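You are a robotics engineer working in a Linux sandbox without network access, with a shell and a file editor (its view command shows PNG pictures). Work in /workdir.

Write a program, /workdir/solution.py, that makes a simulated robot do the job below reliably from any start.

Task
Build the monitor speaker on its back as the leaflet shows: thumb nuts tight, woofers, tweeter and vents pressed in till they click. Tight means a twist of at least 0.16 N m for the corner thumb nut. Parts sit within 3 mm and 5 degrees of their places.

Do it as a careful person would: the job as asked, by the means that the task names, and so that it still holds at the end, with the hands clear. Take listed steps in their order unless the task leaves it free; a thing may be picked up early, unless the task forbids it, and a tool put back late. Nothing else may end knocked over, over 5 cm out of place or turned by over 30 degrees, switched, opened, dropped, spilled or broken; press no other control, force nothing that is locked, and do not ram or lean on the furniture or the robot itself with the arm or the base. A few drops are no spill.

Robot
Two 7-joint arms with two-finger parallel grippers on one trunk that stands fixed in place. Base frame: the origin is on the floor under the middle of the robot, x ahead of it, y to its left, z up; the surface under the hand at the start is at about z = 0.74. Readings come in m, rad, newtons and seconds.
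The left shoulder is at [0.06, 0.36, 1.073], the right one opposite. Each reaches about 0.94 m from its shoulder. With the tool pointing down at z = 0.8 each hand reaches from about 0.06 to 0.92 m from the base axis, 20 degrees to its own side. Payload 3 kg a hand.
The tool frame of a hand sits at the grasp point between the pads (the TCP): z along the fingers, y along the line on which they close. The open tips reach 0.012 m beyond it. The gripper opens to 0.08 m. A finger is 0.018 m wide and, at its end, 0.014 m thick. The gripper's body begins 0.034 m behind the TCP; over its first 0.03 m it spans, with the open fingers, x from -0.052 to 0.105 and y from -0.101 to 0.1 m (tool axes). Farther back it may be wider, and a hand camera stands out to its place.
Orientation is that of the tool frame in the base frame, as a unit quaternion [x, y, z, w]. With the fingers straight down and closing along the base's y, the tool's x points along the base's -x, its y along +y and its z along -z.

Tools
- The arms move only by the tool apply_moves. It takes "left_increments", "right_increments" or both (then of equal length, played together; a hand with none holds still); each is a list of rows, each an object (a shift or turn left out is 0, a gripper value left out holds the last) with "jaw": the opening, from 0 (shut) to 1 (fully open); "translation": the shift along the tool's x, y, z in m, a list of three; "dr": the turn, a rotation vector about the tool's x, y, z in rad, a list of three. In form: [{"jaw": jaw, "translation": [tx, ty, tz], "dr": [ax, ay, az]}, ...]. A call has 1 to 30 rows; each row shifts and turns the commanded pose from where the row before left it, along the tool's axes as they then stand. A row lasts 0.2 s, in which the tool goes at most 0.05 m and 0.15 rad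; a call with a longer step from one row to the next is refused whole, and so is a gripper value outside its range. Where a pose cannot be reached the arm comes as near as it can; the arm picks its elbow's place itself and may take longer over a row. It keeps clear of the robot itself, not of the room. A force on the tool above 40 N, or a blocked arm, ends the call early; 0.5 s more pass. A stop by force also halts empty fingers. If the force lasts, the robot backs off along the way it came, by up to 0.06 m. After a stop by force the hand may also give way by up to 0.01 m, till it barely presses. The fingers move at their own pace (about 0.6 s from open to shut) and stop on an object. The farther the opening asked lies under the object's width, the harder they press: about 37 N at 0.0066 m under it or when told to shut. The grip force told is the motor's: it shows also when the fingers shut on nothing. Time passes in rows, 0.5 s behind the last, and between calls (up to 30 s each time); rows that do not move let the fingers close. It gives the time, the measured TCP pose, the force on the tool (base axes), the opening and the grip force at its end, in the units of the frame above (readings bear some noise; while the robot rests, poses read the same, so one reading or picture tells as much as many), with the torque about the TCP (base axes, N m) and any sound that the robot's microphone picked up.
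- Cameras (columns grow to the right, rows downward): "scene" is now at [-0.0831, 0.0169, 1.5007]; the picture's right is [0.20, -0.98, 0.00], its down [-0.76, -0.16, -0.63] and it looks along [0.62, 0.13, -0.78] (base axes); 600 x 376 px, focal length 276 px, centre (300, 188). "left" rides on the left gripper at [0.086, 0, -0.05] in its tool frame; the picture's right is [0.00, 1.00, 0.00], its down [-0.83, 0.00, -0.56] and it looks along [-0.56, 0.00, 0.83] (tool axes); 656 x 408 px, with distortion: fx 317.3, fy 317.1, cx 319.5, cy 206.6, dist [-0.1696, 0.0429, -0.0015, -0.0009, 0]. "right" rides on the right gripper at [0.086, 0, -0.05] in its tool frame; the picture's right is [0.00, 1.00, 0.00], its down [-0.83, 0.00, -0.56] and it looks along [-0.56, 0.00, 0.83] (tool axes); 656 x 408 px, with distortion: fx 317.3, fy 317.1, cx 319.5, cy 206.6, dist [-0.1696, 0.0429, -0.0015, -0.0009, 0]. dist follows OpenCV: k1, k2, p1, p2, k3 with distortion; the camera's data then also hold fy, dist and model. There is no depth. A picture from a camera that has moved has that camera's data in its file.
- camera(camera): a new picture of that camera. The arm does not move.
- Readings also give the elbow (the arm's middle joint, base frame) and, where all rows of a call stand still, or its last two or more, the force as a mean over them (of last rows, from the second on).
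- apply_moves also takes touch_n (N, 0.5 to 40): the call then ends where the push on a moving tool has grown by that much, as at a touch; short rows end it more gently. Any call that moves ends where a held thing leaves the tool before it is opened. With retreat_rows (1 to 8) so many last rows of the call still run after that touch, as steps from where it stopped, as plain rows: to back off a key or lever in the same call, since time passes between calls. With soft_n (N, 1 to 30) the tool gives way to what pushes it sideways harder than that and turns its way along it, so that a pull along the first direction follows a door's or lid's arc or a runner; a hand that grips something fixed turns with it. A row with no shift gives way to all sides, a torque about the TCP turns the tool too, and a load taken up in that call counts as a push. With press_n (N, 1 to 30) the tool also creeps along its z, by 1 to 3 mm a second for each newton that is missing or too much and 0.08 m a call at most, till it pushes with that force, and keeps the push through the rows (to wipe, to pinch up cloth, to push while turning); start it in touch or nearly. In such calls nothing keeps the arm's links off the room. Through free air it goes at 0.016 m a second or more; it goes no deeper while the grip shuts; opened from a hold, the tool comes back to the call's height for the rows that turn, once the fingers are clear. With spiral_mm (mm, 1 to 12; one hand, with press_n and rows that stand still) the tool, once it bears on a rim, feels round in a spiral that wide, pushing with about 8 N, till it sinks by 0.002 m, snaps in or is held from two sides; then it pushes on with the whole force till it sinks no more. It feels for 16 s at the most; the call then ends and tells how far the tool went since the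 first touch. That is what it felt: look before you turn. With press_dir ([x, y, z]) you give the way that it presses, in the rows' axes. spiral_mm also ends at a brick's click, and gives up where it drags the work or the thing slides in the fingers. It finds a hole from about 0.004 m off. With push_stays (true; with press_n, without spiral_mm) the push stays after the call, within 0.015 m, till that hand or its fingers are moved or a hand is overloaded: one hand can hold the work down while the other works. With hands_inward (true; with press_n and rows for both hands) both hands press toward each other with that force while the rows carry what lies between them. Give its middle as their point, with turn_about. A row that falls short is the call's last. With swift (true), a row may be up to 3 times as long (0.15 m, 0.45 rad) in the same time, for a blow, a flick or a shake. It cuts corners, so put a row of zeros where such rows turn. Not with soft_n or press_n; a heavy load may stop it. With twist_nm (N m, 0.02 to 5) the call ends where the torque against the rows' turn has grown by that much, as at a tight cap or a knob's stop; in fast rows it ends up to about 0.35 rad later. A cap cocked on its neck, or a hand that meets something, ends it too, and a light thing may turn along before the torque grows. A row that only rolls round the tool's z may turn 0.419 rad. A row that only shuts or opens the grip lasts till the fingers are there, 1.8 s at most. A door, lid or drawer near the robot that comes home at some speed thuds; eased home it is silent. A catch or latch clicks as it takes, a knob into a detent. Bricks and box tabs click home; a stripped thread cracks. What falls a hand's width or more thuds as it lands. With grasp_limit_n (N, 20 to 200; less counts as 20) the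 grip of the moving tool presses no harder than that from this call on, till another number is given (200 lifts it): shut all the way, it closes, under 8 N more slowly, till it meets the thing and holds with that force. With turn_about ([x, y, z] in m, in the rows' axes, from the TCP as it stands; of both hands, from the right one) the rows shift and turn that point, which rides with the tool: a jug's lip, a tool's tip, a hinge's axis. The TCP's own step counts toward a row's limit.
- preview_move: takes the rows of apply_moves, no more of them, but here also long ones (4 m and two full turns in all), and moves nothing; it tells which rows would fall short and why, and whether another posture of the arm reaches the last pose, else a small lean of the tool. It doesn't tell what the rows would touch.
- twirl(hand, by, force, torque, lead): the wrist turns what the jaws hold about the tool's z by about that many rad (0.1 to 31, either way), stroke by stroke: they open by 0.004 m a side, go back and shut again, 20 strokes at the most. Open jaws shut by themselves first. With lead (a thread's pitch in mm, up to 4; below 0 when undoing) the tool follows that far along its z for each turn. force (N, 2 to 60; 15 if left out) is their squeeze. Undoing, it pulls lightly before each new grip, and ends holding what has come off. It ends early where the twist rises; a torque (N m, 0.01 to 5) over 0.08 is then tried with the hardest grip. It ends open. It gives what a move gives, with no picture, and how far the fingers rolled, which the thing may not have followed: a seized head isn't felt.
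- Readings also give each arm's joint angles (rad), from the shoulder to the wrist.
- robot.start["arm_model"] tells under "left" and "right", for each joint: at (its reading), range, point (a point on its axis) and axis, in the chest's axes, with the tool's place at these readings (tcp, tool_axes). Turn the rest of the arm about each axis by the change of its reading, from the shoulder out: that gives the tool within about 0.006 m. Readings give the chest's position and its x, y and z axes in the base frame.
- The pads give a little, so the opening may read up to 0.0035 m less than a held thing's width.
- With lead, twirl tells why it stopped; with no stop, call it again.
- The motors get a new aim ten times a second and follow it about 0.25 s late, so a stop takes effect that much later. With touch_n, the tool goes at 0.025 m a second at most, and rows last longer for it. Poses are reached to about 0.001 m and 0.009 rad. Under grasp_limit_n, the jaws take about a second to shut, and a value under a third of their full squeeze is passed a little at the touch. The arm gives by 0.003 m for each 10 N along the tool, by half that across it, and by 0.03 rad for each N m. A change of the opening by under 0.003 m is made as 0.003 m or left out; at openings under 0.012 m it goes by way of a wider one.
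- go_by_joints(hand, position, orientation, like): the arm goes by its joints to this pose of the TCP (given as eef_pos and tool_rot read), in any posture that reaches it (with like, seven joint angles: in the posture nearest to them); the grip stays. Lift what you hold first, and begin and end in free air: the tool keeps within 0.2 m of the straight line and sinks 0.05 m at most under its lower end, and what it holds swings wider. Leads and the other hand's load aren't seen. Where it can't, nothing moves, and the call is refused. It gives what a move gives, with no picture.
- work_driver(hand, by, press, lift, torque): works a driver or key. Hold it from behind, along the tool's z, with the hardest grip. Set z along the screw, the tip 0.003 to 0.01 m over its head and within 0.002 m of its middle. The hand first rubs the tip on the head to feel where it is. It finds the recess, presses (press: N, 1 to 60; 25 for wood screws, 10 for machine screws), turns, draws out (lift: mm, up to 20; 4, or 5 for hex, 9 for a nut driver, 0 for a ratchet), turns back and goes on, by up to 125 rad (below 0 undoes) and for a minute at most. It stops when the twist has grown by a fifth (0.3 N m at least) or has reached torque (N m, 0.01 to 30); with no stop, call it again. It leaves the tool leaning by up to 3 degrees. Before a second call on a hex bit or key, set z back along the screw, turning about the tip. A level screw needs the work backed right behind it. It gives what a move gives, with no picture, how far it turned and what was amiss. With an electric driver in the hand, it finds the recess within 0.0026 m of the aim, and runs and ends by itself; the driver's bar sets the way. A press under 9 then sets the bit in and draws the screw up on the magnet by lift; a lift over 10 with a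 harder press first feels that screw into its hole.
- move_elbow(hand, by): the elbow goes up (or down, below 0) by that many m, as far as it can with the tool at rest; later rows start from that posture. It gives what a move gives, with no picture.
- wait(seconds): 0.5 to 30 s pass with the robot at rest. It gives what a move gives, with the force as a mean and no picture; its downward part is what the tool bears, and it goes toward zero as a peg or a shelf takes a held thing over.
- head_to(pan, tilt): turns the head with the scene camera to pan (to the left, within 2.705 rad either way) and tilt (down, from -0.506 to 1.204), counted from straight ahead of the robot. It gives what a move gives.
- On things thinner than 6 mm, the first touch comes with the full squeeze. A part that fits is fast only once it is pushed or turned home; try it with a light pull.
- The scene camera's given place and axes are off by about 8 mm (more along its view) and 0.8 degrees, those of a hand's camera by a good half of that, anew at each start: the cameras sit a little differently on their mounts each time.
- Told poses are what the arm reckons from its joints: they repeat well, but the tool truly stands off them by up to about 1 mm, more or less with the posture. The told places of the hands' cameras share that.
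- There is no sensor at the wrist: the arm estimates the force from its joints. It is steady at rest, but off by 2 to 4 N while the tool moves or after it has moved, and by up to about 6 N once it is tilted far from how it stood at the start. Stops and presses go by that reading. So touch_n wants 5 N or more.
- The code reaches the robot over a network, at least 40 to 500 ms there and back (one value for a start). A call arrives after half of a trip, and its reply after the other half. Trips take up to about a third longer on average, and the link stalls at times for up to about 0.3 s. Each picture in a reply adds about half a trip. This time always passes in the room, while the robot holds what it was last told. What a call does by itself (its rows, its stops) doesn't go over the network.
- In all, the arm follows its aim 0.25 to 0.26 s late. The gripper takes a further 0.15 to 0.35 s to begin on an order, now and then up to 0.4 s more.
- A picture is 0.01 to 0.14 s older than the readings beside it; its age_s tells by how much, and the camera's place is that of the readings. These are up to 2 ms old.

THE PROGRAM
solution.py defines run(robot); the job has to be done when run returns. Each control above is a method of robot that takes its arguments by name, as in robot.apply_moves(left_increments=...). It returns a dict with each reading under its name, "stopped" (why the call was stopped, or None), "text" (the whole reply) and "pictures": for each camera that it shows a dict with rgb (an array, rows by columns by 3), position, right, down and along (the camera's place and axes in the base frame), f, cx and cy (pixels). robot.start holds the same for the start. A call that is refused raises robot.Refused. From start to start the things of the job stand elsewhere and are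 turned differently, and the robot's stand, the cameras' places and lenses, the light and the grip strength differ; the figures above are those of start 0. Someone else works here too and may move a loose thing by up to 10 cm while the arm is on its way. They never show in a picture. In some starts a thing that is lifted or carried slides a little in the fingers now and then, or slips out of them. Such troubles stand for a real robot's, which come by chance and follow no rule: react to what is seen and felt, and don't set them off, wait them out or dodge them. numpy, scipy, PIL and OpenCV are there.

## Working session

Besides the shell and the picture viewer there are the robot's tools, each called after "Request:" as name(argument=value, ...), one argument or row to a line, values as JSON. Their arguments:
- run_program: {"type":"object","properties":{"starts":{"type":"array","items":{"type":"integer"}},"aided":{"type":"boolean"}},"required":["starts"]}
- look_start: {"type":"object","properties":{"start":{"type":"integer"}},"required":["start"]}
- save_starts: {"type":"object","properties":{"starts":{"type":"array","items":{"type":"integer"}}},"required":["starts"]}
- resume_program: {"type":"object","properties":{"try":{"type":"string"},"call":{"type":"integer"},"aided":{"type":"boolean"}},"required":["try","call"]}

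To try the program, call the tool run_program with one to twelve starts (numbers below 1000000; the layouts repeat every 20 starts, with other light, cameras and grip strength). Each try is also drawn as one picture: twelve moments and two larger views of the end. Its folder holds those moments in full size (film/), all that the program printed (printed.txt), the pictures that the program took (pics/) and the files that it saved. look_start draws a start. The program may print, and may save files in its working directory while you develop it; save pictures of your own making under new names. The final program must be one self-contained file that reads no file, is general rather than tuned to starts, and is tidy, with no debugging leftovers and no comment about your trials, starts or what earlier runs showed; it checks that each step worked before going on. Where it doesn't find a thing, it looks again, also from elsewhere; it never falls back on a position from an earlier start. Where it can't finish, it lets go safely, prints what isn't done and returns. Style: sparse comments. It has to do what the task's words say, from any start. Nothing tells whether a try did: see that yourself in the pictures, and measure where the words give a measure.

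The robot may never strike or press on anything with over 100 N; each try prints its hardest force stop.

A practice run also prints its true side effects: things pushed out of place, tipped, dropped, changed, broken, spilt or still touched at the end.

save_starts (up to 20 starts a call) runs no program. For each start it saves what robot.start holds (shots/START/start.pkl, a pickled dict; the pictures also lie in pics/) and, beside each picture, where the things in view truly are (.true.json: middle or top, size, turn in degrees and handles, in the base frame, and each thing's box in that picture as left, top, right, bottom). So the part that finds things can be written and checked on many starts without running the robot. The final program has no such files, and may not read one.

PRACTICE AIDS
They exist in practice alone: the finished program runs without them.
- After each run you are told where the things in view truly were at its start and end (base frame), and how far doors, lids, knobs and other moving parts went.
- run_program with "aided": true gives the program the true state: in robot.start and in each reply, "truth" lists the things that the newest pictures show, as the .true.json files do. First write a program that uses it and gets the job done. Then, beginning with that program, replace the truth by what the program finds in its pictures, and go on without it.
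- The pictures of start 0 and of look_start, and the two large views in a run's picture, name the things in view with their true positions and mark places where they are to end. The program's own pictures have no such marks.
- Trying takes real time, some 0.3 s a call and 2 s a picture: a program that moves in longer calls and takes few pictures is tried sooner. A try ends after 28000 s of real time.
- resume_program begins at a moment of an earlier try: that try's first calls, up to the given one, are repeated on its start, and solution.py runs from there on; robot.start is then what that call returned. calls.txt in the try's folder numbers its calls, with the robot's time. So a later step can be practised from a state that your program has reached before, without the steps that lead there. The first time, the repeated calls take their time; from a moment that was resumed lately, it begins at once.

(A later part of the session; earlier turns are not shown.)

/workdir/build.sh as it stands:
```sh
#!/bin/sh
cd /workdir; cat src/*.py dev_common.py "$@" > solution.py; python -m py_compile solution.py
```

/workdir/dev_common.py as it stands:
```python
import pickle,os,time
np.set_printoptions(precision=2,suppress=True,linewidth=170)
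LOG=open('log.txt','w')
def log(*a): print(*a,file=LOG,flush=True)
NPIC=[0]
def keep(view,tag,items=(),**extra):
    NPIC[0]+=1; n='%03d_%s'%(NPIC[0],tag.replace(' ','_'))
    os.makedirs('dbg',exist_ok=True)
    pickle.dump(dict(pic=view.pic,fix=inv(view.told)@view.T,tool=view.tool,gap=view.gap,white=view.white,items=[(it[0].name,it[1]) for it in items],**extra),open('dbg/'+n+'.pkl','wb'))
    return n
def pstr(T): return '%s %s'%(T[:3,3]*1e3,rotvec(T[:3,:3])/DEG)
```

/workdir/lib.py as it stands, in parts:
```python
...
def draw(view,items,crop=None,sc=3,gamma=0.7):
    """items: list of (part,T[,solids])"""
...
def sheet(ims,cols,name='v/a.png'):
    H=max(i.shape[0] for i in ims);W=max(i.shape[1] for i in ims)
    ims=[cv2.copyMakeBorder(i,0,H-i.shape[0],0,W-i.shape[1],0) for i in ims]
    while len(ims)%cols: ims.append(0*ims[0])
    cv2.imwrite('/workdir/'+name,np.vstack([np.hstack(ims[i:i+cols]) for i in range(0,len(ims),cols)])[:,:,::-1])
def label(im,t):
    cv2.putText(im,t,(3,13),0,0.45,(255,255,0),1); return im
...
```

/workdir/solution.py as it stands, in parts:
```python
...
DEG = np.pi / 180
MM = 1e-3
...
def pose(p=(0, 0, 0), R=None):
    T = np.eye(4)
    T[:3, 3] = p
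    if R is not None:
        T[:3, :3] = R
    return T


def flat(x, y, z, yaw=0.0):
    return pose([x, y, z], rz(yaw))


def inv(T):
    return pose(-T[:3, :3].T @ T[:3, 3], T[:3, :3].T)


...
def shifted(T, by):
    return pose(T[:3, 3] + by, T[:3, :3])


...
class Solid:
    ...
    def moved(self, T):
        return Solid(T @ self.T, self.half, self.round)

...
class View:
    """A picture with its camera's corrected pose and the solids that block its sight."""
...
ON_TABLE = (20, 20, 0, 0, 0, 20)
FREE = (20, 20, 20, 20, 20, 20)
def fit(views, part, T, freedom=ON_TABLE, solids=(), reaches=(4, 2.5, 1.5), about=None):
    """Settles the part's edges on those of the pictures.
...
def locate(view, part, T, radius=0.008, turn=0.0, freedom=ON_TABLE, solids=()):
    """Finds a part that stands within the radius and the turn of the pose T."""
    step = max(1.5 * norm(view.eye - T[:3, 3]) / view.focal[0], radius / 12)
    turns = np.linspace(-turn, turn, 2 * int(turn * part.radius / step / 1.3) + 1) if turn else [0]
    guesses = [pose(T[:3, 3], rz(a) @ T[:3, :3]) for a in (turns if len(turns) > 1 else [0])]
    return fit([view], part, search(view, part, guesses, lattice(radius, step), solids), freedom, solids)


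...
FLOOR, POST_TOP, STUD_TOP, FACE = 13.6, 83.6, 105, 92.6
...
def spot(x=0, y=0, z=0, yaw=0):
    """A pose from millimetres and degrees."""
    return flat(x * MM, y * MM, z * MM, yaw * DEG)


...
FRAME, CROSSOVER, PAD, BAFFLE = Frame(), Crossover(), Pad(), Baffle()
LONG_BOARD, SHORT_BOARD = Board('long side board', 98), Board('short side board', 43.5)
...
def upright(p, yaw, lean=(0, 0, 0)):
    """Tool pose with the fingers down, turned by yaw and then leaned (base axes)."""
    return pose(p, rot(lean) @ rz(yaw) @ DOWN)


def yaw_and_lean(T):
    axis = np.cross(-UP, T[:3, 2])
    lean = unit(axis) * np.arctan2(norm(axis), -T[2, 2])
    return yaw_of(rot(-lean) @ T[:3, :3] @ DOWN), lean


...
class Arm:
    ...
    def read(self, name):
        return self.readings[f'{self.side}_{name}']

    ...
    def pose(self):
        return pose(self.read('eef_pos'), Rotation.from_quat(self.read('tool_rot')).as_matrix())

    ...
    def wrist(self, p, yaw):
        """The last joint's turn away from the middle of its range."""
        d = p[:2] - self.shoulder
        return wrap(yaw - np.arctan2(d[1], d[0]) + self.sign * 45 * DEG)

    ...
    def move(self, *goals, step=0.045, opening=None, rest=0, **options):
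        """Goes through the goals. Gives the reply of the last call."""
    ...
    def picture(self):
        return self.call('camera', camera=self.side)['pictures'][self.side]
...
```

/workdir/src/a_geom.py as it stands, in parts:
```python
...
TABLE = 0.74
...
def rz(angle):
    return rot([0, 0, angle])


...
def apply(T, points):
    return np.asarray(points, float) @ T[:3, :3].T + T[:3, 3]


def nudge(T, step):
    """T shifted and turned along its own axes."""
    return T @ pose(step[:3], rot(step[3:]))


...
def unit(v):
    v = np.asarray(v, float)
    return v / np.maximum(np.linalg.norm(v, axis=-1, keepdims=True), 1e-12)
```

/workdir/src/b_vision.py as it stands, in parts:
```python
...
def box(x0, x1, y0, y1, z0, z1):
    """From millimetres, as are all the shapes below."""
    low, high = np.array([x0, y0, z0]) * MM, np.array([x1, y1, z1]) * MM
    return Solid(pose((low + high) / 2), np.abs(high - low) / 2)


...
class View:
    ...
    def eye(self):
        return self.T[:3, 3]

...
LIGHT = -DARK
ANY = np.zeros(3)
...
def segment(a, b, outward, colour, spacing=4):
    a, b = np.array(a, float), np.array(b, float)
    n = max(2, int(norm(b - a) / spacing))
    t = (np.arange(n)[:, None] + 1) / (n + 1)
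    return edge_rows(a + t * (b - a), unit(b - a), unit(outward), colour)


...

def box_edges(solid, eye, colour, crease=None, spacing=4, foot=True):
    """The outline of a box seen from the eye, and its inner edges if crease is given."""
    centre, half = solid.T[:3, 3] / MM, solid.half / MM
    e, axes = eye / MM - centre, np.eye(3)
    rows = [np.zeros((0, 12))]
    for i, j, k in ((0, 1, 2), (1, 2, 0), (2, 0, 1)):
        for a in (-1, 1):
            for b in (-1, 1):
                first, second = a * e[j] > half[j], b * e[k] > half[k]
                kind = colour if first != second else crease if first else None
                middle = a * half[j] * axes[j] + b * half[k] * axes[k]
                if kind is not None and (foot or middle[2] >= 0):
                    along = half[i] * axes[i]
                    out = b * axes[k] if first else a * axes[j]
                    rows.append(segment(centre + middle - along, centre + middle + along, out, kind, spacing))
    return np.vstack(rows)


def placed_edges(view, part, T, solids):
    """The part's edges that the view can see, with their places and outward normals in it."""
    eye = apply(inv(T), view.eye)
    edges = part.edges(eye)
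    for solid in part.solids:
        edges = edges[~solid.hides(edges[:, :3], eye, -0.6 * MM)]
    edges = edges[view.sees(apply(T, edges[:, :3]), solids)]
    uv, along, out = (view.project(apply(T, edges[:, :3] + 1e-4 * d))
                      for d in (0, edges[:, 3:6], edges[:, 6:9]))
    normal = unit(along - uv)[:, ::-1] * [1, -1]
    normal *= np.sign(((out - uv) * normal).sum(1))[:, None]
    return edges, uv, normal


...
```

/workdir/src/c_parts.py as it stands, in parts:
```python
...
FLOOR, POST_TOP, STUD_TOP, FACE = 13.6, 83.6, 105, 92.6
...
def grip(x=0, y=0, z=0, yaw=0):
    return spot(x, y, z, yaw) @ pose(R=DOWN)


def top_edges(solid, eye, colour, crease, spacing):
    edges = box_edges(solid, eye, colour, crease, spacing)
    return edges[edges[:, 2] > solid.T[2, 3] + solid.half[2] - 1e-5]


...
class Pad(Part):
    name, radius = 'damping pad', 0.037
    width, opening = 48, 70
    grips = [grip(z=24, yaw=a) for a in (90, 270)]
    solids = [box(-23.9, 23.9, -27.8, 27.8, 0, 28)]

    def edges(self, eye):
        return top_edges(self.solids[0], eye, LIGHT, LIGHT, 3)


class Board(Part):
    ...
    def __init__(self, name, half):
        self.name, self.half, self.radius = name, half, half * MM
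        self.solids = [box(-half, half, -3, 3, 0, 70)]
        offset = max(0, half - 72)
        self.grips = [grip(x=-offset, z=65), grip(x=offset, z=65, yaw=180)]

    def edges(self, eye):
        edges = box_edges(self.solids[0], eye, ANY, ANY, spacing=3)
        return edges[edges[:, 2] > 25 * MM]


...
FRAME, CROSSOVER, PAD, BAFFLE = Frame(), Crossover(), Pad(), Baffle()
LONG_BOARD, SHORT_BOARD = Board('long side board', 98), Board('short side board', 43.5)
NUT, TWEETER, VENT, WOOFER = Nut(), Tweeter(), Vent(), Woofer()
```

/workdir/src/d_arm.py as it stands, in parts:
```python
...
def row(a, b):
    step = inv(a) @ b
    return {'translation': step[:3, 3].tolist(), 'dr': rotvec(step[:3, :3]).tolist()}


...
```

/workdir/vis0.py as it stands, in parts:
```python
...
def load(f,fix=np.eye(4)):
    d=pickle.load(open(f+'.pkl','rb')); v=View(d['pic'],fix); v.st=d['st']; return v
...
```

```bash
cd /workdir
python - <<'EOF'
import pickle
d=pickle.load(open('/workdir/runs/007_start24/data.pkl','rb'))
p=d['views'][9]['pic']; print({k:v for k,v in p.items() if k!='rgb'})
print(pickle.load(open('/workdir/shots/0/start.pkl','rb')).keys())
EOF
cat > dev_x2.py <<'EOF'
class Thing:
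    def __init__(s,part,T): s.part,s.T=part,T
    @property
    def p(s): return s.T[:3,3]
    def body(s): return [b.moved(s.T) for b in s.part.body]
    def solids(s): return [b.moved(s.T) for b in s.part.solids]
class J:
    def __init__(s,robot,state='/workdir/runs/008_start0/state.txt'):
        s.robot=robot; s.rd=dict(robot.start); s.L=Arm(robot,s.rd,'left'); s.R=Arm(robot,s.rd,'right')
        st=eval(open(state).read())
        for a,f,w in zip((s.L,s.R),st['fix'],st['white']): a.lens_fix=np.array(f); a.white=np.array(w)
        s.n=0
        for a in (s.L,s.R):
            def call(control,a=a,**k):
                r=Arm.call(a,control,**k); s.n+=1
                if control!='camera':
                    extra=[l for l in r['text'].split('\n') if not any(l.startswith(x) for x in('t:','left_','right_','chest','head','left joints','right joints'))]
                    log('  #%d'%s.n,control,a.side[0],{x:y for x,y in k.items() if 'incre' not in x},a.pose[:3,3]*1e3,a.force,'gap %.1f %.0fN'%(a.gap*1e3,a.read('finger_force')),r['stopped'] or '',' | '.join(extra))
                return r
            a.call=call
    def look(s,a):
        pic=a.picture(); v=View(pic,a.lens_fix,a.pose,a.gap,a.white); v.pic=pic; v.gap=a.gap; return v
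    def loc(s,v,th,radius=.008,turn=2*DEG,solids=(),freedom=ON_TABLE):
        f=locate(v,th.part,th.T,radius,0 if th.part.round else turn,freedom if not th.part.round else (20,20,0,0,0,0),solids)
        log('loc',th.part.name,pstr(inv(th.T)@f.T),'share %.2f n %d'%(f.share,f.count),keep(v,th.part.name,[(th.part,f.T)])); th.T=f.T
    def held(s,v,a,th,g,freedom=(4,1,4,1,4,2)):
        T=a.pose@inv(g); f=fit([v],th.part,T,freedom,reaches=(8,4,2.5,1.5),about=a.pose)
        log('held',th.part.name,pstr(inv(a.pose)@f.T@g),'share %.2f n %d'%(f.share,f.count),keep(v,'held',[(th.part,f.T)]))
        return inv(f.T)@a.pose
    def jaw(s,a,w,**k): return a.call('apply_moves',**{a.side+'_increments':[{'jaw':w/80}]},**k)
    def travel(s,a,G,z=0.9,**k):
        z=max(z,G[2,3]); A=a.aim
        return a.move(shifted(A,[0,0,max(0,z-A[2,3])]),shifted(G,[0,0,z-G[2,3]]),G,**k)
    def best(s,a,T,gs):
        return min(gs,key=lambda g:abs(a.wrist(T[:3,3],yaw_and_lean(T@g)[0])))
    def pick(s,a,th,g,close=0,force=None,hover=.04,z=0.9):
        s.travel(a,shifted(th.T@g,[0,0,hover]),z,opening=th.part.opening*MM)
        s.loc(s.look(a),th,.004)
        a.move(shifted(th.T@g,[0,0,.02]))
        a.move(th.T@g,step=.01,touch_n=8)
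        s.jaw(a,close,grasp_limit_n=force or th.part.force)
        g=inv(th.T)@a.pose
        a.move(shifted(a.aim,[0,0,.03]),step=.015)
        return g
    def press(s,a,n,rows=3,**k):
        r=a.call('apply_moves',**{a.side+'_increments':[{}]*rows},press_n=n,**k); a.aim=a.pose; return r
    def park(s,a): s.travel(a,upright([0.35,0.5*a.sign,1.05],0),0.95)
TR=dict(frame=(.597,.145,-88),x=(.411,-.139,-90),p0=(.418,.45,-132),p1=(.455,.349,-44),l0=(.612,.385,-90),l1=(.657,.385,-90),s0=(.567,.443,-90),s1=(.567,.327,-90),b=(.457,.13,-90),
 n0=(.552,-.276,0),n1=(.451,-.292,0),n2=(.367,.045,0),n3=(.43,-.037,0),t=(.738,.262,0))
def mk(part,k): return Thing(part,flat(*TR[k][:2],part.rest,TR[k][2]*DEG))
EOF
cat > dev_r.py <<'EOF'
def run(robot):
    j=J(robot); fr=mk(FRAME,'frame'); j.park(j.L)
    a=j.R; th=mk(CROSSOVER,'x'); g=j.best(a,th.T,CROSSOVER.grips[:2])
    g=j.pick(a,th,g)
    g=j.held(j.look(a),a,th,g)
    seat=j.best(a,fr.T,[spot(z=FLOOR,yaw=y)@g for y in(0,180)])@inv(g)
    j.travel(a,shifted(fr.T@seat@g,[0,0,.03]))
    v=j.look(a); g=j.held(v,a,th,g); j.loc(v,fr,.004,1*DEG,[b.moved(a.pose@inv(g)) for b in th.part.solids])
    G=fr.T@seat@g; log('goal',G[:3,3]*1e3)
    a.move(shifted(G,[0,0,.012]),step=.01)
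    a.move(shifted(G,[0,0,-.001]),step=.003,touch_n=6)
    log('off',pstr(inv(G)@a.pose))
    j.press(a,10,spiral_mm=3); log('off',pstr(inv(G)@a.pose))
    j.jaw(a,40); a.move(shifted(a.aim,[0,0,.04]),step=.02); th.T=fr.T@seat; j.loc(j.look(a),th,.002,freedom=FREE); j.park(a)
    a=j.L
    for k,x in(('p0',63),('p1',-63)):
        th=mk(PAD,k); g=j.best(a,th.T,PAD.grips); g=j.pick(a,th,g,close=42 if x>0 else 0,force=20); g=j.held(j.look(a),a,th,g)
        seat=j.best(a,fr.T,[spot(x,z=FLOOR,yaw=y)@g for y in(0,180)])@inv(g)
        j.travel(a,shifted(fr.T@seat@g,[0,0,.03]))
        v=j.look(a); g=j.held(v,a,th,g); j.loc(v,fr,.004,1*DEG,[b.moved(a.pose@inv(g)) for b in th.part.solids])
        G=fr.T@seat@g; log('goal',G[:3,3]*1e3)
        a.move(shifted(G,[0,0,.012]),step=.01)
        a.move(shifted(G,[0,0,-.001]),step=.003,touch_n=6); log('off',pstr(inv(G)@a.pose))
        j.jaw(a,58); a.move(shifted(a.aim,[0,0,.04]),step=.02); th.T=fr.T@seat; j.loc(j.look(a),th,.002,freedom=FREE)
    th=mk(LONG_BOARD,'l0'); g=j.best(a,th.T,th.part.grips); g=j.pick(a,th,g)
    a.move(shifted(a.aim,[0,0,.09]),step=.02); g=j.held(j.look(a),a,th,g)
    seat=j.best(a,fr.T,[spot(0,49,FLOOR,yaw=y)@g for y in(0,180)])@inv(g)
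    j.travel(a,shifted(fr.T@seat@g,[0,0,.1]),.94)
    v=j.look(a); g=j.held(v,a,th,g); j.loc(v,fr,.004,1*DEG,[b.moved(a.pose@inv(g)) for b in th.part.solids])
    G=fr.T@seat@g; log('goal',G[:3,3]*1e3)
    a.move(shifted(G,[0,0,.075]),step=.01); j.look(a)
    a.move(shifted(G,[0,0,-.001]),step=.005,touch_n=6); log('off',pstr(inv(G)@a.pose)); j.look(a)
EOF
./build.sh dev_x2.py dev_r.py
```

```text
{'position': array([0.6382, 0.1189, 0.9805]), 'right': array([ 0.9928, -0.1197,  0.0054]), 'down': array([-0.1021, -0.8217,  0.5607]), 'along': array([-0.0626, -0.5572, -0.828 ]), 'f': 317.3, 'cx': 319.5, 'cy': 206.6, 'fy': 317.1, 'dist': array([-0.1696,  0.0429, -0.0015, -0.0009,  0.    ]), 'model': 'radial', 'age_s': 0.029}
dict_keys(['stopped', 'text', 't', 'left_eef_pos', 'left_tool_rot', 'left_force', 'left_moment', 'left_finger_gap', 'left_finger_force', 'left_joint angles', 'left_elbow', 'right_eef_pos', 'right_tool_rot', 'right_force', 'right_moment', 'right_finger_gap', 'right_finger_force', 'right_joint angles', 'right_elbow', 'chest position', 'chest axes', 'head pan, tilt', 'pictures', 'arm_model'])
```

Request:
run_program(
  starts=[0],
  aided=true,
)

```text
start 0: the program ran to its end; ended at 111 s after 59 calls; force stops 0; side effects: mon long0 is still touched; picture: runs/009_start0/film.png
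truly, at the start (base frame, m): speaker frame middle [0.597, 0.145, 0.792], turned -88.0 degrees; crossover board middle [0.411, -0.139, 0.75], turned -90.0 degrees; damping pad middle [0.418, 0.45, 0.755], turned -132.0 degrees; damping pad middle [0.455, 0.349, 0.755], turned -44.0 degrees; long side board middle [0.612, 0.385, 0.783], turned -90.0 degrees; long side board middle [0.657, 0.385, 0.783], turned -90.0 degrees; short side board middle [0.567, 0.443, 0.783], turned -90.0 degrees; short side board middle [0.567, 0.327, 0.783], turned -90.0 degrees; front baffle middle [0.457, 0.13, 0.758], turned -90.0 degrees; corner thumb nut middle [0.552, -0.276, 0.747], turned 38.0 degrees; corner thumb nut middle [0.451, -0.292, 0.747], turned 34.0 degrees; corner thumb nut middle [0.367, 0.045, 0.747], turned 25.0 degrees; corner thumb nut middle [0.43, -0.037, 0.747], turned -29.0 degrees; tweeter middle [0.738, 0.262, 0.752], turned 12.0 degrees; bass vent middle [0.6, -0.017, 0.751], turned -67.0 degrees; bass vent middle [0.622, -0.183, 0.751], turned 139.0 degrees
truly, at the end (base frame, m): speaker frame middle [0.596, 0.142, 0.792], turned -88.0 degrees; crossover board middle [0.597, 0.142, 0.764], turned -88.0 degrees; damping pad middle [0.595, 0.079, 0.772], turned -88.0 degrees; damping pad middle [0.594, 0.205, 0.769], turned 93.0 degrees; long side board middle [0.645, 0.143, 0.789], turned -87.0 degrees; long side board middle [0.657, 0.385, 0.783], turned -90.0 degrees; short side board middle [0.567, 0.443, 0.783], turned -90.0 degrees; short side board middle [0.567, 0.327, 0.783], turned -90.0 degrees; front baffle middle [0.457, 0.13, 0.758], turned -90.0 degrees; corner thumb nut middle [0.552, -0.276, 0.747], turned 38.0 degrees; corner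 thumb nut middle [0.451, -0.292, 0.747], turned 34.0 degrees; corner thumb nut middle [0.367, 0.045, 0.747], turned 25.0 degrees; corner thumb nut middle [0.43, -0.037, 0.747], turned -29.0 degrees; tweeter middle [0.738, 0.262, 0.752], turned 12.0 degrees; bass vent middle [0.6, -0.017, 0.751], turned -67.0 degrees; bass vent middle [0.622, -0.183, 0.751], turned 139.0 degrees
```

```bash
cd /workdir && cat runs/009_start0/log.txt | cut -c1-330; cat > dbg.py <<'EOF'
from lib import *
PARTS={p.name:p for p in globals().values() if isinstance(p,Part)}
def load(run,n):
    f=glob.glob('/workdir/runs/%s*/dbg/%03d_*.pkl'%(run,int(n)))[0]; d=pickle.load(open(f,'rb'))
    v=View(d['pic'],d['fix'],d['tool'],d['gap'],d['white']); v.name=f.split('/')[-1][:-4]; v.items=[(PARTS[n],T) for n,T in d['items']]; v.extra=d; return v
if __name__=='__main__':
    # dbg.py run cols scale n[:crop] ...
    ims=[]
    for a in sys.argv[4:]:
        n,*c=a.split(':'); v=load(sys.argv[1],n.rstrip('r')); crop=None
        if c: crop=eval(c[0])
        ims.append(label(draw(v,[] if n.endswith('r') else v.items,crop,float(sys.argv[3])),v.name))
    sheet(ims,int(sys.argv[2]))
EOF
python dbg.py 009 2 1 1 4 8 16 17 20
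```

```text
  #1 apply_moves l {} [ 349.8  499.7 1050. ] [ 1.7  0.  -1.3] gap 79.9 0N  
  #2 apply_moves r {} [ 410.5 -139.3  801.9] [-0.9  0.9  0.6] gap 43.9 0N  
loc crossover board [ 0.63 -0.17  0.  ] [0.   0.   0.12] share 0.89 n 132 001_crossover_board
  #4 apply_moves r {} [ 411.  -140.6  781.5] [-0.7  0.4  1.1] gap 43.9 0N  
  #5 apply_moves r {'touch_n': 8} [ 410.8 -139.8  761.5] [-1.   1.4  0.8] gap 43.9 0N  
  #6 apply_moves r {'grasp_limit_n': 40} [ 410.8 -139.7  761.9] [-0.9  1.5  1. ] gap 25.5 37N  
  #7 apply_moves r {} [ 411.  -140.1  791.5] [-1.3  0.9 -0.4] gap 25.5 37N  
held crossover board [ 0.38 -0.58 -0.23] [ 0.1  -0.16  0.11] share 0.73 n 61 002_held
  #9 apply_moves r {} [597.5 145.5 805.3] [-1.7  1.4  1.6] gap 25.5 37N  
held crossover board [ 0.26 -0.79 -0.06] [-0.77  1.64  0.04] share 0.46 n 38 003_held
loc frame [ 0.69 -0.15  0.  ] [0.   0.   0.65] share 0.57 n 119 004_frame
goal [597.43 145.63 775.21]
  #11 apply_moves r {} [598.  144.3 787.4] [-2.1  0.9  0.4] gap 25.5 37N  
  #12 apply_moves r {'touch_n': 6} [597.4 145.2 783.5] [-2.5  1.5 -1.1] gap 25.5 37N stopped in row 4 (right hand): the force on the tool changed by as much as was asked; the commanded pose now lies on the row's line, as far along as the tool got stopped in row 4 (right hand): the force on the tool changed by as much as was aske
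off [-0.16 -0.53 -8.28] [-0.07  0.22 -0.06]
  #13 apply_moves r {'press_n': 10, 'spiral_mm': 3} [596.6 141.2 775.6] [-8.9  4.2  6. ] gap 25.5 37N  the right tool went since the first touch: [-0.0007, -0.0039, -0.0004]
off [ 1.03 -4.39 -0.36] [-0.63 -0.13  0.18]
  #14 apply_moves r {} [596.5 141.3 775.5] [-0.7  0.4  0.4] gap 39.4 0N  
  #15 apply_moves r {} [599.8 137.3 811.6] [-1.3  1.2  0.2] gap 39.4 0N  
loc crossover board [ 3.01 -0.73  0.61] [-0.11  0.93  0.36] share 0.70 n 102 005_crossover_board
  #17 apply_moves r {} [ 351.  -499.2 1051.3] [-2.1  1.9  0.7] gap 39.4 0N  
  #18 apply_moves l {} [417.7 450.1 804.3] [-1.6 -0.8  3.1] gap 70.0 0N  
loc damping pad [-0.25  0.53  0.  ] [0.   0.   0.02] share 0.45 n 30 006_damping_pad
  #20 apply_moves l {} [418.3 450.  783.9] [-0.1  1.3  2.7] gap 70.0 0N  
  #21 apply_moves l {'touch_n': 8} [418.2 449.7 763.9] [0.8 0.3 1.8] gap 70.0 0N  
  #22 apply_moves l {'grasp_limit_n': 20} [418.3 449.7 764.3] [0.8 0.1 2.5] gap 42.5 1N  
  #23 apply_moves l {} [418.6 449.4 793.3] [-1.4  0.8  0.9] gap 42.5 2N  
held damping pad [-1.27  0.79  1.07] [-0.73 -0.8   2.46] share 0.24 n 10 007_held
  #25 apply_moves l {} [598.4  79.9 809.5] [-0.1 -0.5  2.5] gap 42.8 3N  
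held damping pad [-2.69  0.97  0.38] [-0.41 -3.   -0.99] share 0.34 n 11 008_held
loc frame [ 1.91 -1.41  0.  ] [0.   0.   0.09] share 0.55 n 133 009_frame
goal [594.72  77.08 779.57]
  #27 apply_moves l {} [594.5  77.3 791.1] [-1.7  1.   3.4] gap 42.8 4N  
  #28 apply_moves l {'touch_n': 6} [595.9  76.6 780.5] [-0.3 -0.9  6.4] gap 43.5 6N  
off [-1.07 -0.59 -0.99] [-0.04 -0.09  0.22]
  #29 apply_moves l {} [595.5  77.7 777.6] [ 0.4 -0.6  1.8] gap 57.5 0N  
  #30 apply_moves l {} [595.4  77.8 817.6] [1.1 0.4 0.3] gap 57.5 0N  
loc damping pad [ 1.04 -3.81  1.97] [-2.83 -0.25 -0.02] share 0.67 n 44 010_damping_pad
  #32 apply_moves l {} [455.3 349.5 803.5] [-2.4  1.3  1.5] gap 69.4 0N  
loc damping pad [-0.39 -0.79  0.  ] [0.  0.  0.8] share 0.50 n 33 011_damping_pad
  #34 apply_moves l {} [455.  348.8 783.7] [-0.7  0.5  0.8] gap 69.4 0N  
  #35 apply_moves l {'touch_n': 8} [454.1 349.4 763.5] [0.1 0.8 3.9] gap 69.4 0N  
  #36 apply_moves l {'grasp_limit_n': 20} [454.6 348.9 764. ] [-1.6  0.9  5.9] gap 29.2 14N  
  #37 apply_moves l {} [454.2 348.5 793.6] [ 0.   0.3 -1.1] gap 27.5 18N  
held damping pad [-0.41 -0.39 -0.53] [-0.02  0.64  0.84] share 0.35 n 14 012_held
  #39 apply_moves l {} [592.2 205.9 806.8] [-0.6  0.5  1.8] gap 27.5 18N  
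held damping pad [ 0.45  0.22 -0.02] [0.3  2.09 0.17] share 0.20 n 8 013_held
loc frame [0.22 0.97 0.  ] [0.   0.   0.09] share 0.48 n 111 014_frame
goal [593.01 205.41 777.06]
  #41 apply_moves l {} [593.2 205.1 788.6] [-1.7  0.2  1.5] gap 27.5 17N  
  #42 apply_moves l {'touch_n': 6} [593.3 205.2 779.5] [-1.   0.5  2.5] gap 27.5 17N stopped in row 5 (left hand): the force on the tool changed by as much as was asked; the commanded pose now lies on the row's line, as far along as the tool got stopped in row 5 (left hand): the force on the tool changed by as much as was asked;
off [-0.4  -0.21 -2.43] [0.04 0.22 0.17]
  #43 apply_moves l {} [593.3 205.2 779.4] [-1.1  0.3  1.9] gap 57.5 0N  
  #44 apply_moves l {} [592.8 205.4 819.8] [-0.9  2.1 -1.7] gap 57.5 0N  
loc damping pad [ 0.84  1.53 -0.6 ] [-0.18 -1.99  0.95] share 0.58 n 38 015_damping_pad
  #46 apply_moves l {} [611.5 411.8 854.1] [-1.2  0.1  0.2] gap 23.5 0N  
loc long side board [-2.76 -0.18  0.  ] [0.   0.   0.17] share 0.72 n 118 016_long_side_board
  #48 apply_moves l {} [610.7 414.  833.3] [-0.7  0.1  2. ] gap 23.5 0N  
  #49 apply_moves l {'touch_n': 8} [610.9 414.5 812.9] [-0.7  0.6  1. ] gap 23.5 0N  
  #50 apply_moves l {'grasp_limit_n': 200} [610.9 414.5 813. ] [-0.5  0.5  1.1] gap 5.4 37N  
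  #51 apply_moves l {} [610.8 414.4 843.2] [-0.5  1.  -0.7] gap 5.4 38N  
  #52 apply_moves l {} [610.1 414.3 932.4] [-1.9  0.  -1.4] gap 5.4 37N  
held long side board [-0.29  0.14 -5.14] [-0.66  0.33 -0.01] share 0.71 n 64 017_held
  #54 apply_moves l {} [642.5 172.1 912.9] [-0.5 -0.3  1.9] gap 5.4 37N  
held long side board [-1.19 -0.36  0.5 ] [ 0.81 -1.25 -0.44] share 0.84 n 68 018_held
loc frame [ 0.07 -0.49  0.  ] [ 0.    0.   -0.02] share 0.65 n 267 019_frame
goal [642.95 172.58 813.98]
  #56 apply_moves l {} [642.4 173.1 888.7] [0.4 0.  1.6] gap 5.4 37N  
  #58 apply_moves l {'touch_n': 6} [643.8 172.1 819. ] [-0.7  0.1  0.2] gap 5.4 37N stopped in row 16 (left hand): the force on the tool changed by as much as was asked; the commanded pose now lies on the row's line, as far along as the tool got stopped in row 16 (left hand): the force on the tool changed by as much as was asked
off [-0.44  0.86 -5.02] [-0.1  -0.52  0.07]Traceback (most recent call last):
  File "/workdir/dbg.py", line 10, in <module>
    n,*c=a.split(':'); v=load(sys.argv[1],n.rstrip('r')); crop=None
                         ~~~~^^^^^^^^^^^^^^^^^^^^^^^^^^^
  File "/workdir/dbg.py", line 4, in load
    f=glob.glob('/workdir/runs/%s*/dbg/%03d_*.pkl'%(run,int(n)))[0]; d=pickle.load(open(f,'rb'))
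      ~~~~~~~~~~~~~~~~~~~~~~~~~~~~~~~~~~~~~~~~~~~~~~~~~~~~~~~~~~^^^
IndexError: list index out of range
```

View /workdir/v/a.png

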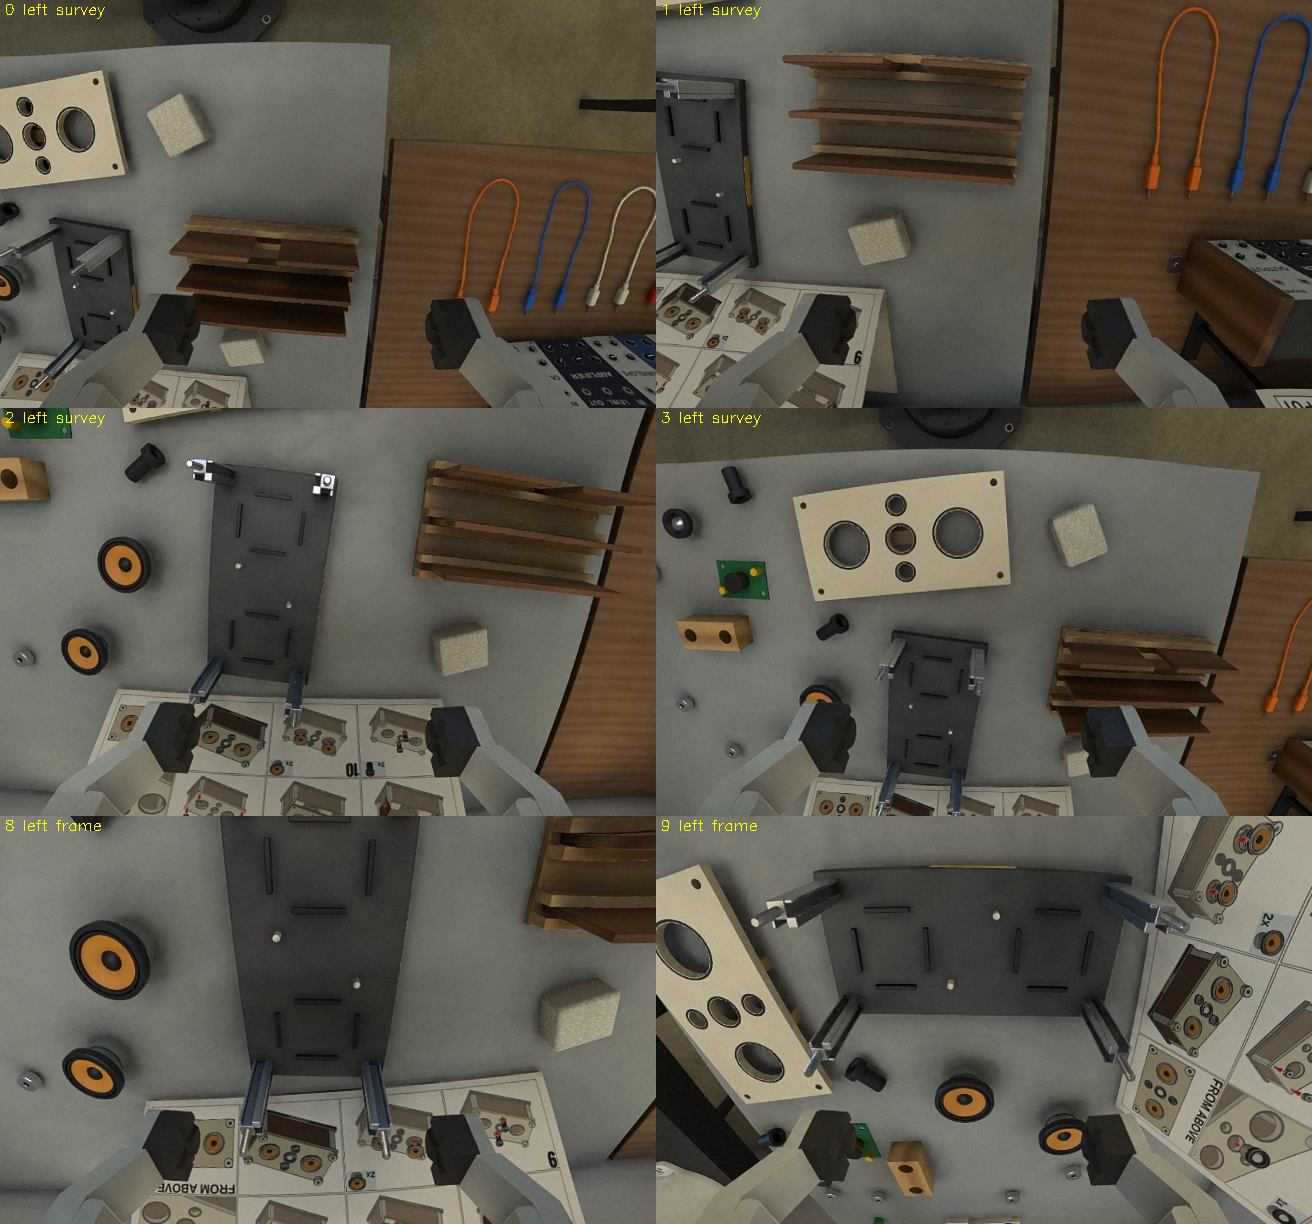

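```bash
cd /workdir && python dbg.py 009 2 1 1 4 8 16 17 19
```

```text
(no output)
```

View /workdir/v/a.png

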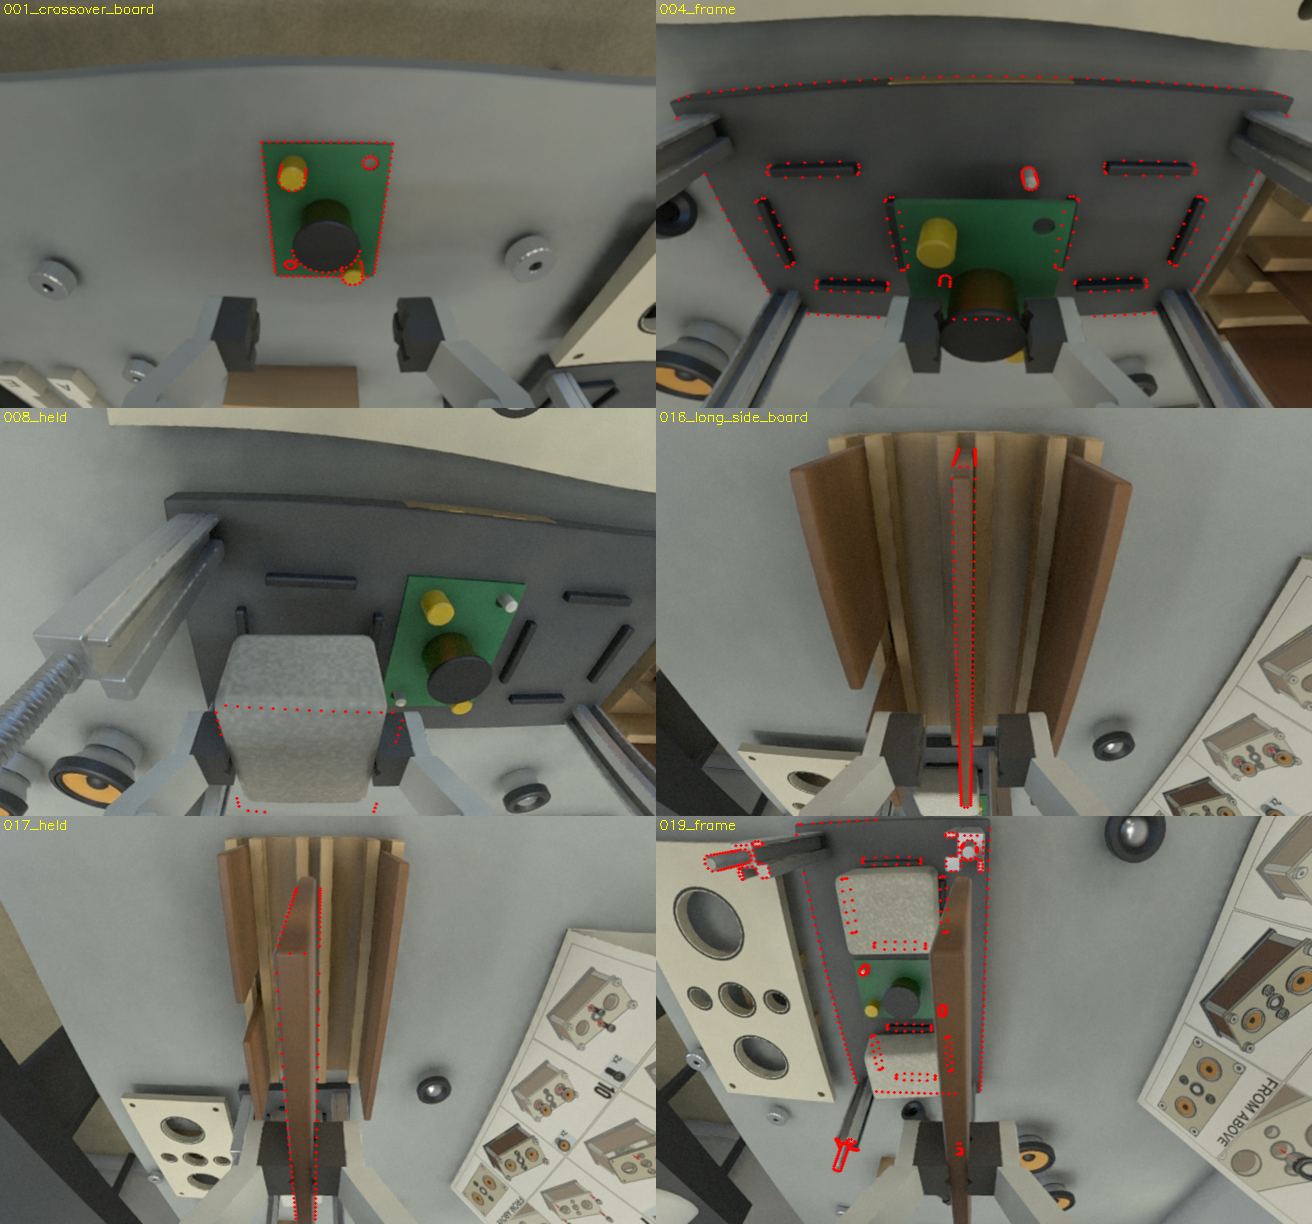

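```bash
cd /workdir && python - <<'EOF'
import re
s=open('src/b_vision.py').read()
old=s[s.index('def box_edges'):s.index('def placed_edges')]
new='''def box_edges(solid, eye, colour, crease=None, spacing=4, rounding=0):
    """The outline of a box seen from the eye, and its inner edges if crease is given."""
    centre, half = solid.T[:3, 3] / MM, solid.half / MM - rounding
    e, axes = eye / MM - centre, np.eye(3)
    rows = [np.zeros((0, 12))]
    for i, j, k in ((0, 1, 2), (1, 2, 0), (2, 0, 1)):
        for a in (-1, 1):
            for b in (-1, 1):
                first, second = a * e[j] > half[j] + rounding, b * e[k] > half[k] + rounding
                kind = colour if first != second else crease if first else None
                if kind is None:
                    continue
                middle, along = a * half[j] * axes[j] + b * half[k] * axes[k], half[i] * axes[i]
                out = b * axes[k] if first else a * axes[j]
                bulge = unit(a * axes[j] + b * axes[k])
                if first != second:
                    across = unit(np.cross(axes[i], e - middle))
                    bulge = across * np.sign(across @ out)
                middle = centre + middle + rounding * bulge
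                rows.append(segment(middle - along, middle + along, out, kind, spacing))
    return np.vstack(rows)


'''
open('src/b_vision.py','w').write(s.replace(old,new))
s=open('src/c_parts.py').read()
s=s.replace('''    solids = [box(-23.9, 23.9, -27.8, 27.8, 0, 28)]

    def edges(self, eye):
        return top_edges(self.solids[0], eye, LIGHT, LIGHT, 3)''','''    solids = [box(-22, 22, -26, 26, 2, 28)]
    body = [box(-24, 24, -28, 28, 0, 30)]

    def edges(self, eye):
        return box_edges(self.body[0], eye, ANY, spacing=3, rounding=4)''')
s=s.replace('''        self.solids = [box(-half, half, -3, 3, 0, 70)]
''','''        self.solids = [box(-half, half, -3, 3, 0, 70)]
''').replace("edges = box_edges(self.solids[0], eye, ANY, ANY, spacing=3)","edges = box_edges(self.solids[0], eye, ANY, ANY, 3, 1)")
open('src/c_parts.py','w').write(s)
s=open('dev_x2.py').read()
s=s.replace("r['stopped'] or '',' | '.join(extra))","' | '.join(extra).replace('; the commanded pose now lies on the row\\'s line, as far along as the tool got','').replace('the force on the tool changed by as much as was asked','TOUCH'))")
s=s.replace("    def park(s,a)",'''    def wiggle(s,a,n,r,turn=0,loops=1):
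        P=[pose([r*np.cos(t),r*np.sin(t),0],rz(turn*np.sin(2*t))) for t in np.arange(8*loops)*np.pi/4]; P=[np.eye(4)]+P+[np.eye(4)]
        rep=a.call('apply_moves',**{a.side+'_increments':[row(p,q) for p,q in zip(P,P[1:])]},press_n=n); a.aim=a.pose; return rep
    def insert(s,a,G,top,turn=0):
        a.move(shifted(G,[0,0,top+.004]),step=.01)
        a.move(shifted(G,[0,0,-.001]),step=.005,touch_n=6); log('off',pstr(inv(G)@a.pose))
        for r in(.0007,.0012,.002):
            if a.pose[2,3]-G[2,3]<.002: break
            s.wiggle(a,6,r,turn); log('off',pstr(inv(G)@a.pose))
            if a.pose[2,3]-G[2,3]<top-.003:
                a.move(shifted(a.pose,[0,0,G[2,3]-.001-a.pose[2,3]]),step=.005,touch_n=8); log('off',pstr(inv(G)@a.pose))
    def park(s,a)''')
open('dev_x2.py','w').write(s)
EOF
cat > dev_r.py <<'EOF'
def run(robot):
    j=J(robot); a=j.L; fr=Thing(FRAME,flat(.596,.142,TABLE,-87.5*DEG))
    j.jaw(a,14); a.move(shifted(a.aim,[0,0,.06]),step=.02)
    M=[(CROSSOVER,spot(z=FLOOR)),(PAD,spot(63,z=FLOOR)),(PAD,spot(-63,z=FLOOR)),(LONG_BOARD,spot(0,49,FLOOR))]
    occ=lambda:[b.moved(fr.T@T) for p,T in M for b in p.body]
    for part,k,se in((LONG_BOARD,'l1',(0,-49,0)),(SHORT_BOARD,'s0',(104,0,90)),(SHORT_BOARD,'s1',(-104,0,90))):
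        th=mk(part,k); g=j.best(a,th.T,th.part.grips); g=j.pick(a,th,g)
        a.move(shifted(a.aim,[0,0,.09]),step=.02); g=j.held(j.look(a),a,th,g,(4,1,.3,1,1,1))
        seat=j.best(a,fr.T,[spot(*se[:2],FLOOR,yaw=y+se[2])@g for y in(0,180)])@inv(g)
        j.travel(a,shifted(fr.T@seat@g,[0,0,.1]),.94)
        v=j.look(a); g=j.held(v,a,th,g,(4,1,.3,1,1,1)); j.loc(v,fr,.004,1*DEG,occ()+[b.moved(a.pose@inv(g)) for b in th.part.solids])
        G=fr.T@seat@g; log('goal',G[:3,3]*1e3)
        j.insert(a,G,.07,.4*DEG); M.append((part,seat))
        j.jaw(a,14); a.move(shifted(a.aim,[0,0,.06]),step=.02)
    th=mk(BAFFLE,'b'); g=j.best(a,th.T,th.part.grips); g=j.pick(a,th,g,hover=.08)
    a.move(shifted(a.aim,[0,0,.12]),step=.02); g=j.held(j.look(a),a,th,g,(3,3,3,3,3,3))
    seat=j.best(a,fr.T,[spot(0,0,FACE,yaw=y)@g for y in(0,180)])@inv(g)
    j.travel(a,nudge(shifted(fr.T@seat@g,[0,0,.14]),[-.03,0,0,0,0,0]),.94)
    v=j.look(a); g=j.held(v,a,th,g,(3,3,3,3,3,3)); j.loc(v,fr,.004,1*DEG,occ()+[b.moved(a.pose@inv(g)) for b in th.part.solids])
    j.travel(a,nudge(shifted(fr.T@seat@g,[0,0,.08]),[-.0,0,0,0,0,0]))
    v=j.look(a); j.loc(v,fr,.002,0,occ()+[b.moved(a.pose@inv(g)) for b in th.part.solids])
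    G=fr.T@seat@g; log('goal',G[:3,3]*1e3)
    j.insert(a,G,.0215,.4*DEG)
    j.jaw(a,34); a.move(shifted(a.aim,[0,0,.1]),step=.02); th.T=fr.T@seat; j.loc(j.look(a),th,.003,0,freedom=FREE); j.park(a)
    a=j.R; bf=th; th=mk(NUT,'n3'); g=grip(z=15,yaw=180); j.pick(a,th,g,force=20)
    a.move(shifted(a.aim,[0,0,.09]),step=.02); g=j.held(j.look(a),a,th,g,(3,1,3,1,3,0))
    S=fr.T@spot(104,-49,FACE); S[:3,:3]=np.eye(3); j.travel(a,shifted(S@g,[0,0,.04]))
    v=j.look(a); g=j.held(v,a,th,g,(3,1,3,1,3,0)); j.loc(v,bf,.004,0,[b.moved(a.pose@inv(g)) for b in th.part.solids],FREE)
    S=bf.T@spot(*(apply(inv(bf.T),S[:3,3])[:2]>0)*np.array([208,98])-[104,49]); S[:3,:3]=np.eye(3); G=S@g; log('goal',G[:3,3]*1e3)
    a.move(shifted(G,[0,0,.018]),step=.01); a.move(G,step=.003,touch_n=6); log('off',pstr(inv(G)@a.pose)); keep(j.look(a),'nut')
    j.press(a,8,spiral_mm=2); log('off',pstr(inv(G)@a.pose)); keep(j.look(a),'nut')
    for k in range(3):
        a.call('twirl',hand=a.side,by=6.28,force=20,torque=.22,lead=1.0); a.aim=a.pose; log('off',pstr(inv(G)@a.pose)); keep(j.look(a),'nut')
EOF
./build.sh dev_x2.py dev_r.py
```

```text
(no output)
```

Request:
resume_program(
  try="009_start0",
  call=59,
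  aided=true,
)

```text
start 0: the program ran to its end; ended at 314 s after 97 calls; force stops 1, the hardest at 44 N; side effects: none; picture: runs/010_start0/film.png
truly, at the start (base frame, m): speaker frame middle [0.597, 0.145, 0.792], turned -88.0 degrees; crossover board middle [0.411, -0.139, 0.75], turned -90.0 degrees; damping pad middle [0.418, 0.45, 0.755], turned -132.0 degrees; damping pad middle [0.455, 0.349, 0.755], turned -44.0 degrees; long side board middle [0.612, 0.385, 0.783], turned -90.0 degrees; long side board middle [0.657, 0.385, 0.783], turned -90.0 degrees; short side board middle [0.567, 0.443, 0.783], turned -90.0 degrees; short side board middle [0.567, 0.327, 0.783], turned -90.0 degrees; front baffle middle [0.457, 0.13, 0.758], turned -90.0 degrees; corner thumb nut middle [0.552, -0.276, 0.747], turned 38.0 degrees; corner thumb nut middle [0.451, -0.292, 0.747], turned 34.0 degrees; corner thumb nut middle [0.367, 0.045, 0.747], turned 25.0 degrees; corner thumb nut middle [0.43, -0.037, 0.747], turned -29.0 degrees; tweeter middle [0.738, 0.262, 0.752], turned 12.0 degrees; bass vent middle [0.6, -0.017, 0.751], turned -67.0 degrees; bass vent middle [0.622, -0.183, 0.751], turned 139.0 degrees
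truly, at the end (base frame, m): speaker frame middle [0.593, 0.141, 0.792], turned -86.0 degrees; damping pad middle [0.594, 0.078, 0.772], turned -86.0 degrees; damping pad middle [0.59, 0.204, 0.769], turned 94.0 degrees; long side board middle [0.642, 0.145, 0.789], turned -86.0 degrees; long side board middle [0.581, 0.14, 0.806], turned -68.0 degrees; short side board middle [0.6, 0.037, 0.789], turned 4.0 degrees; short side board middle [0.602, 0.325, 0.769], turned -4.0 degrees; front baffle middle [0.535, 0.147, 0.84], turned -57.0 degrees; corner thumb nut middle [0.552, -0.276, 0.747], turned 38.0 degrees; corner thumb nut middle [0.451, -0.292, 0.747], turned 34.0 degrees; corner thumb nut middle [0.367, 0.045, 0.747], turned 25.0 degrees; corner thumb nut middle [0.548, -0.07, 0.747], turned 19.0 degrees; tweeter middle [0.738, 0.262, 0.752], turned 12.0 degrees; bass vent middle [0.597, -0.018, 0.751], turned -130.0 degrees; bass vent middle [0.622, -0.183, 0.751], turned 139.0 degrees; woofer middle [0.72, -0.052, 0.759], turned -163.0 degrees
```

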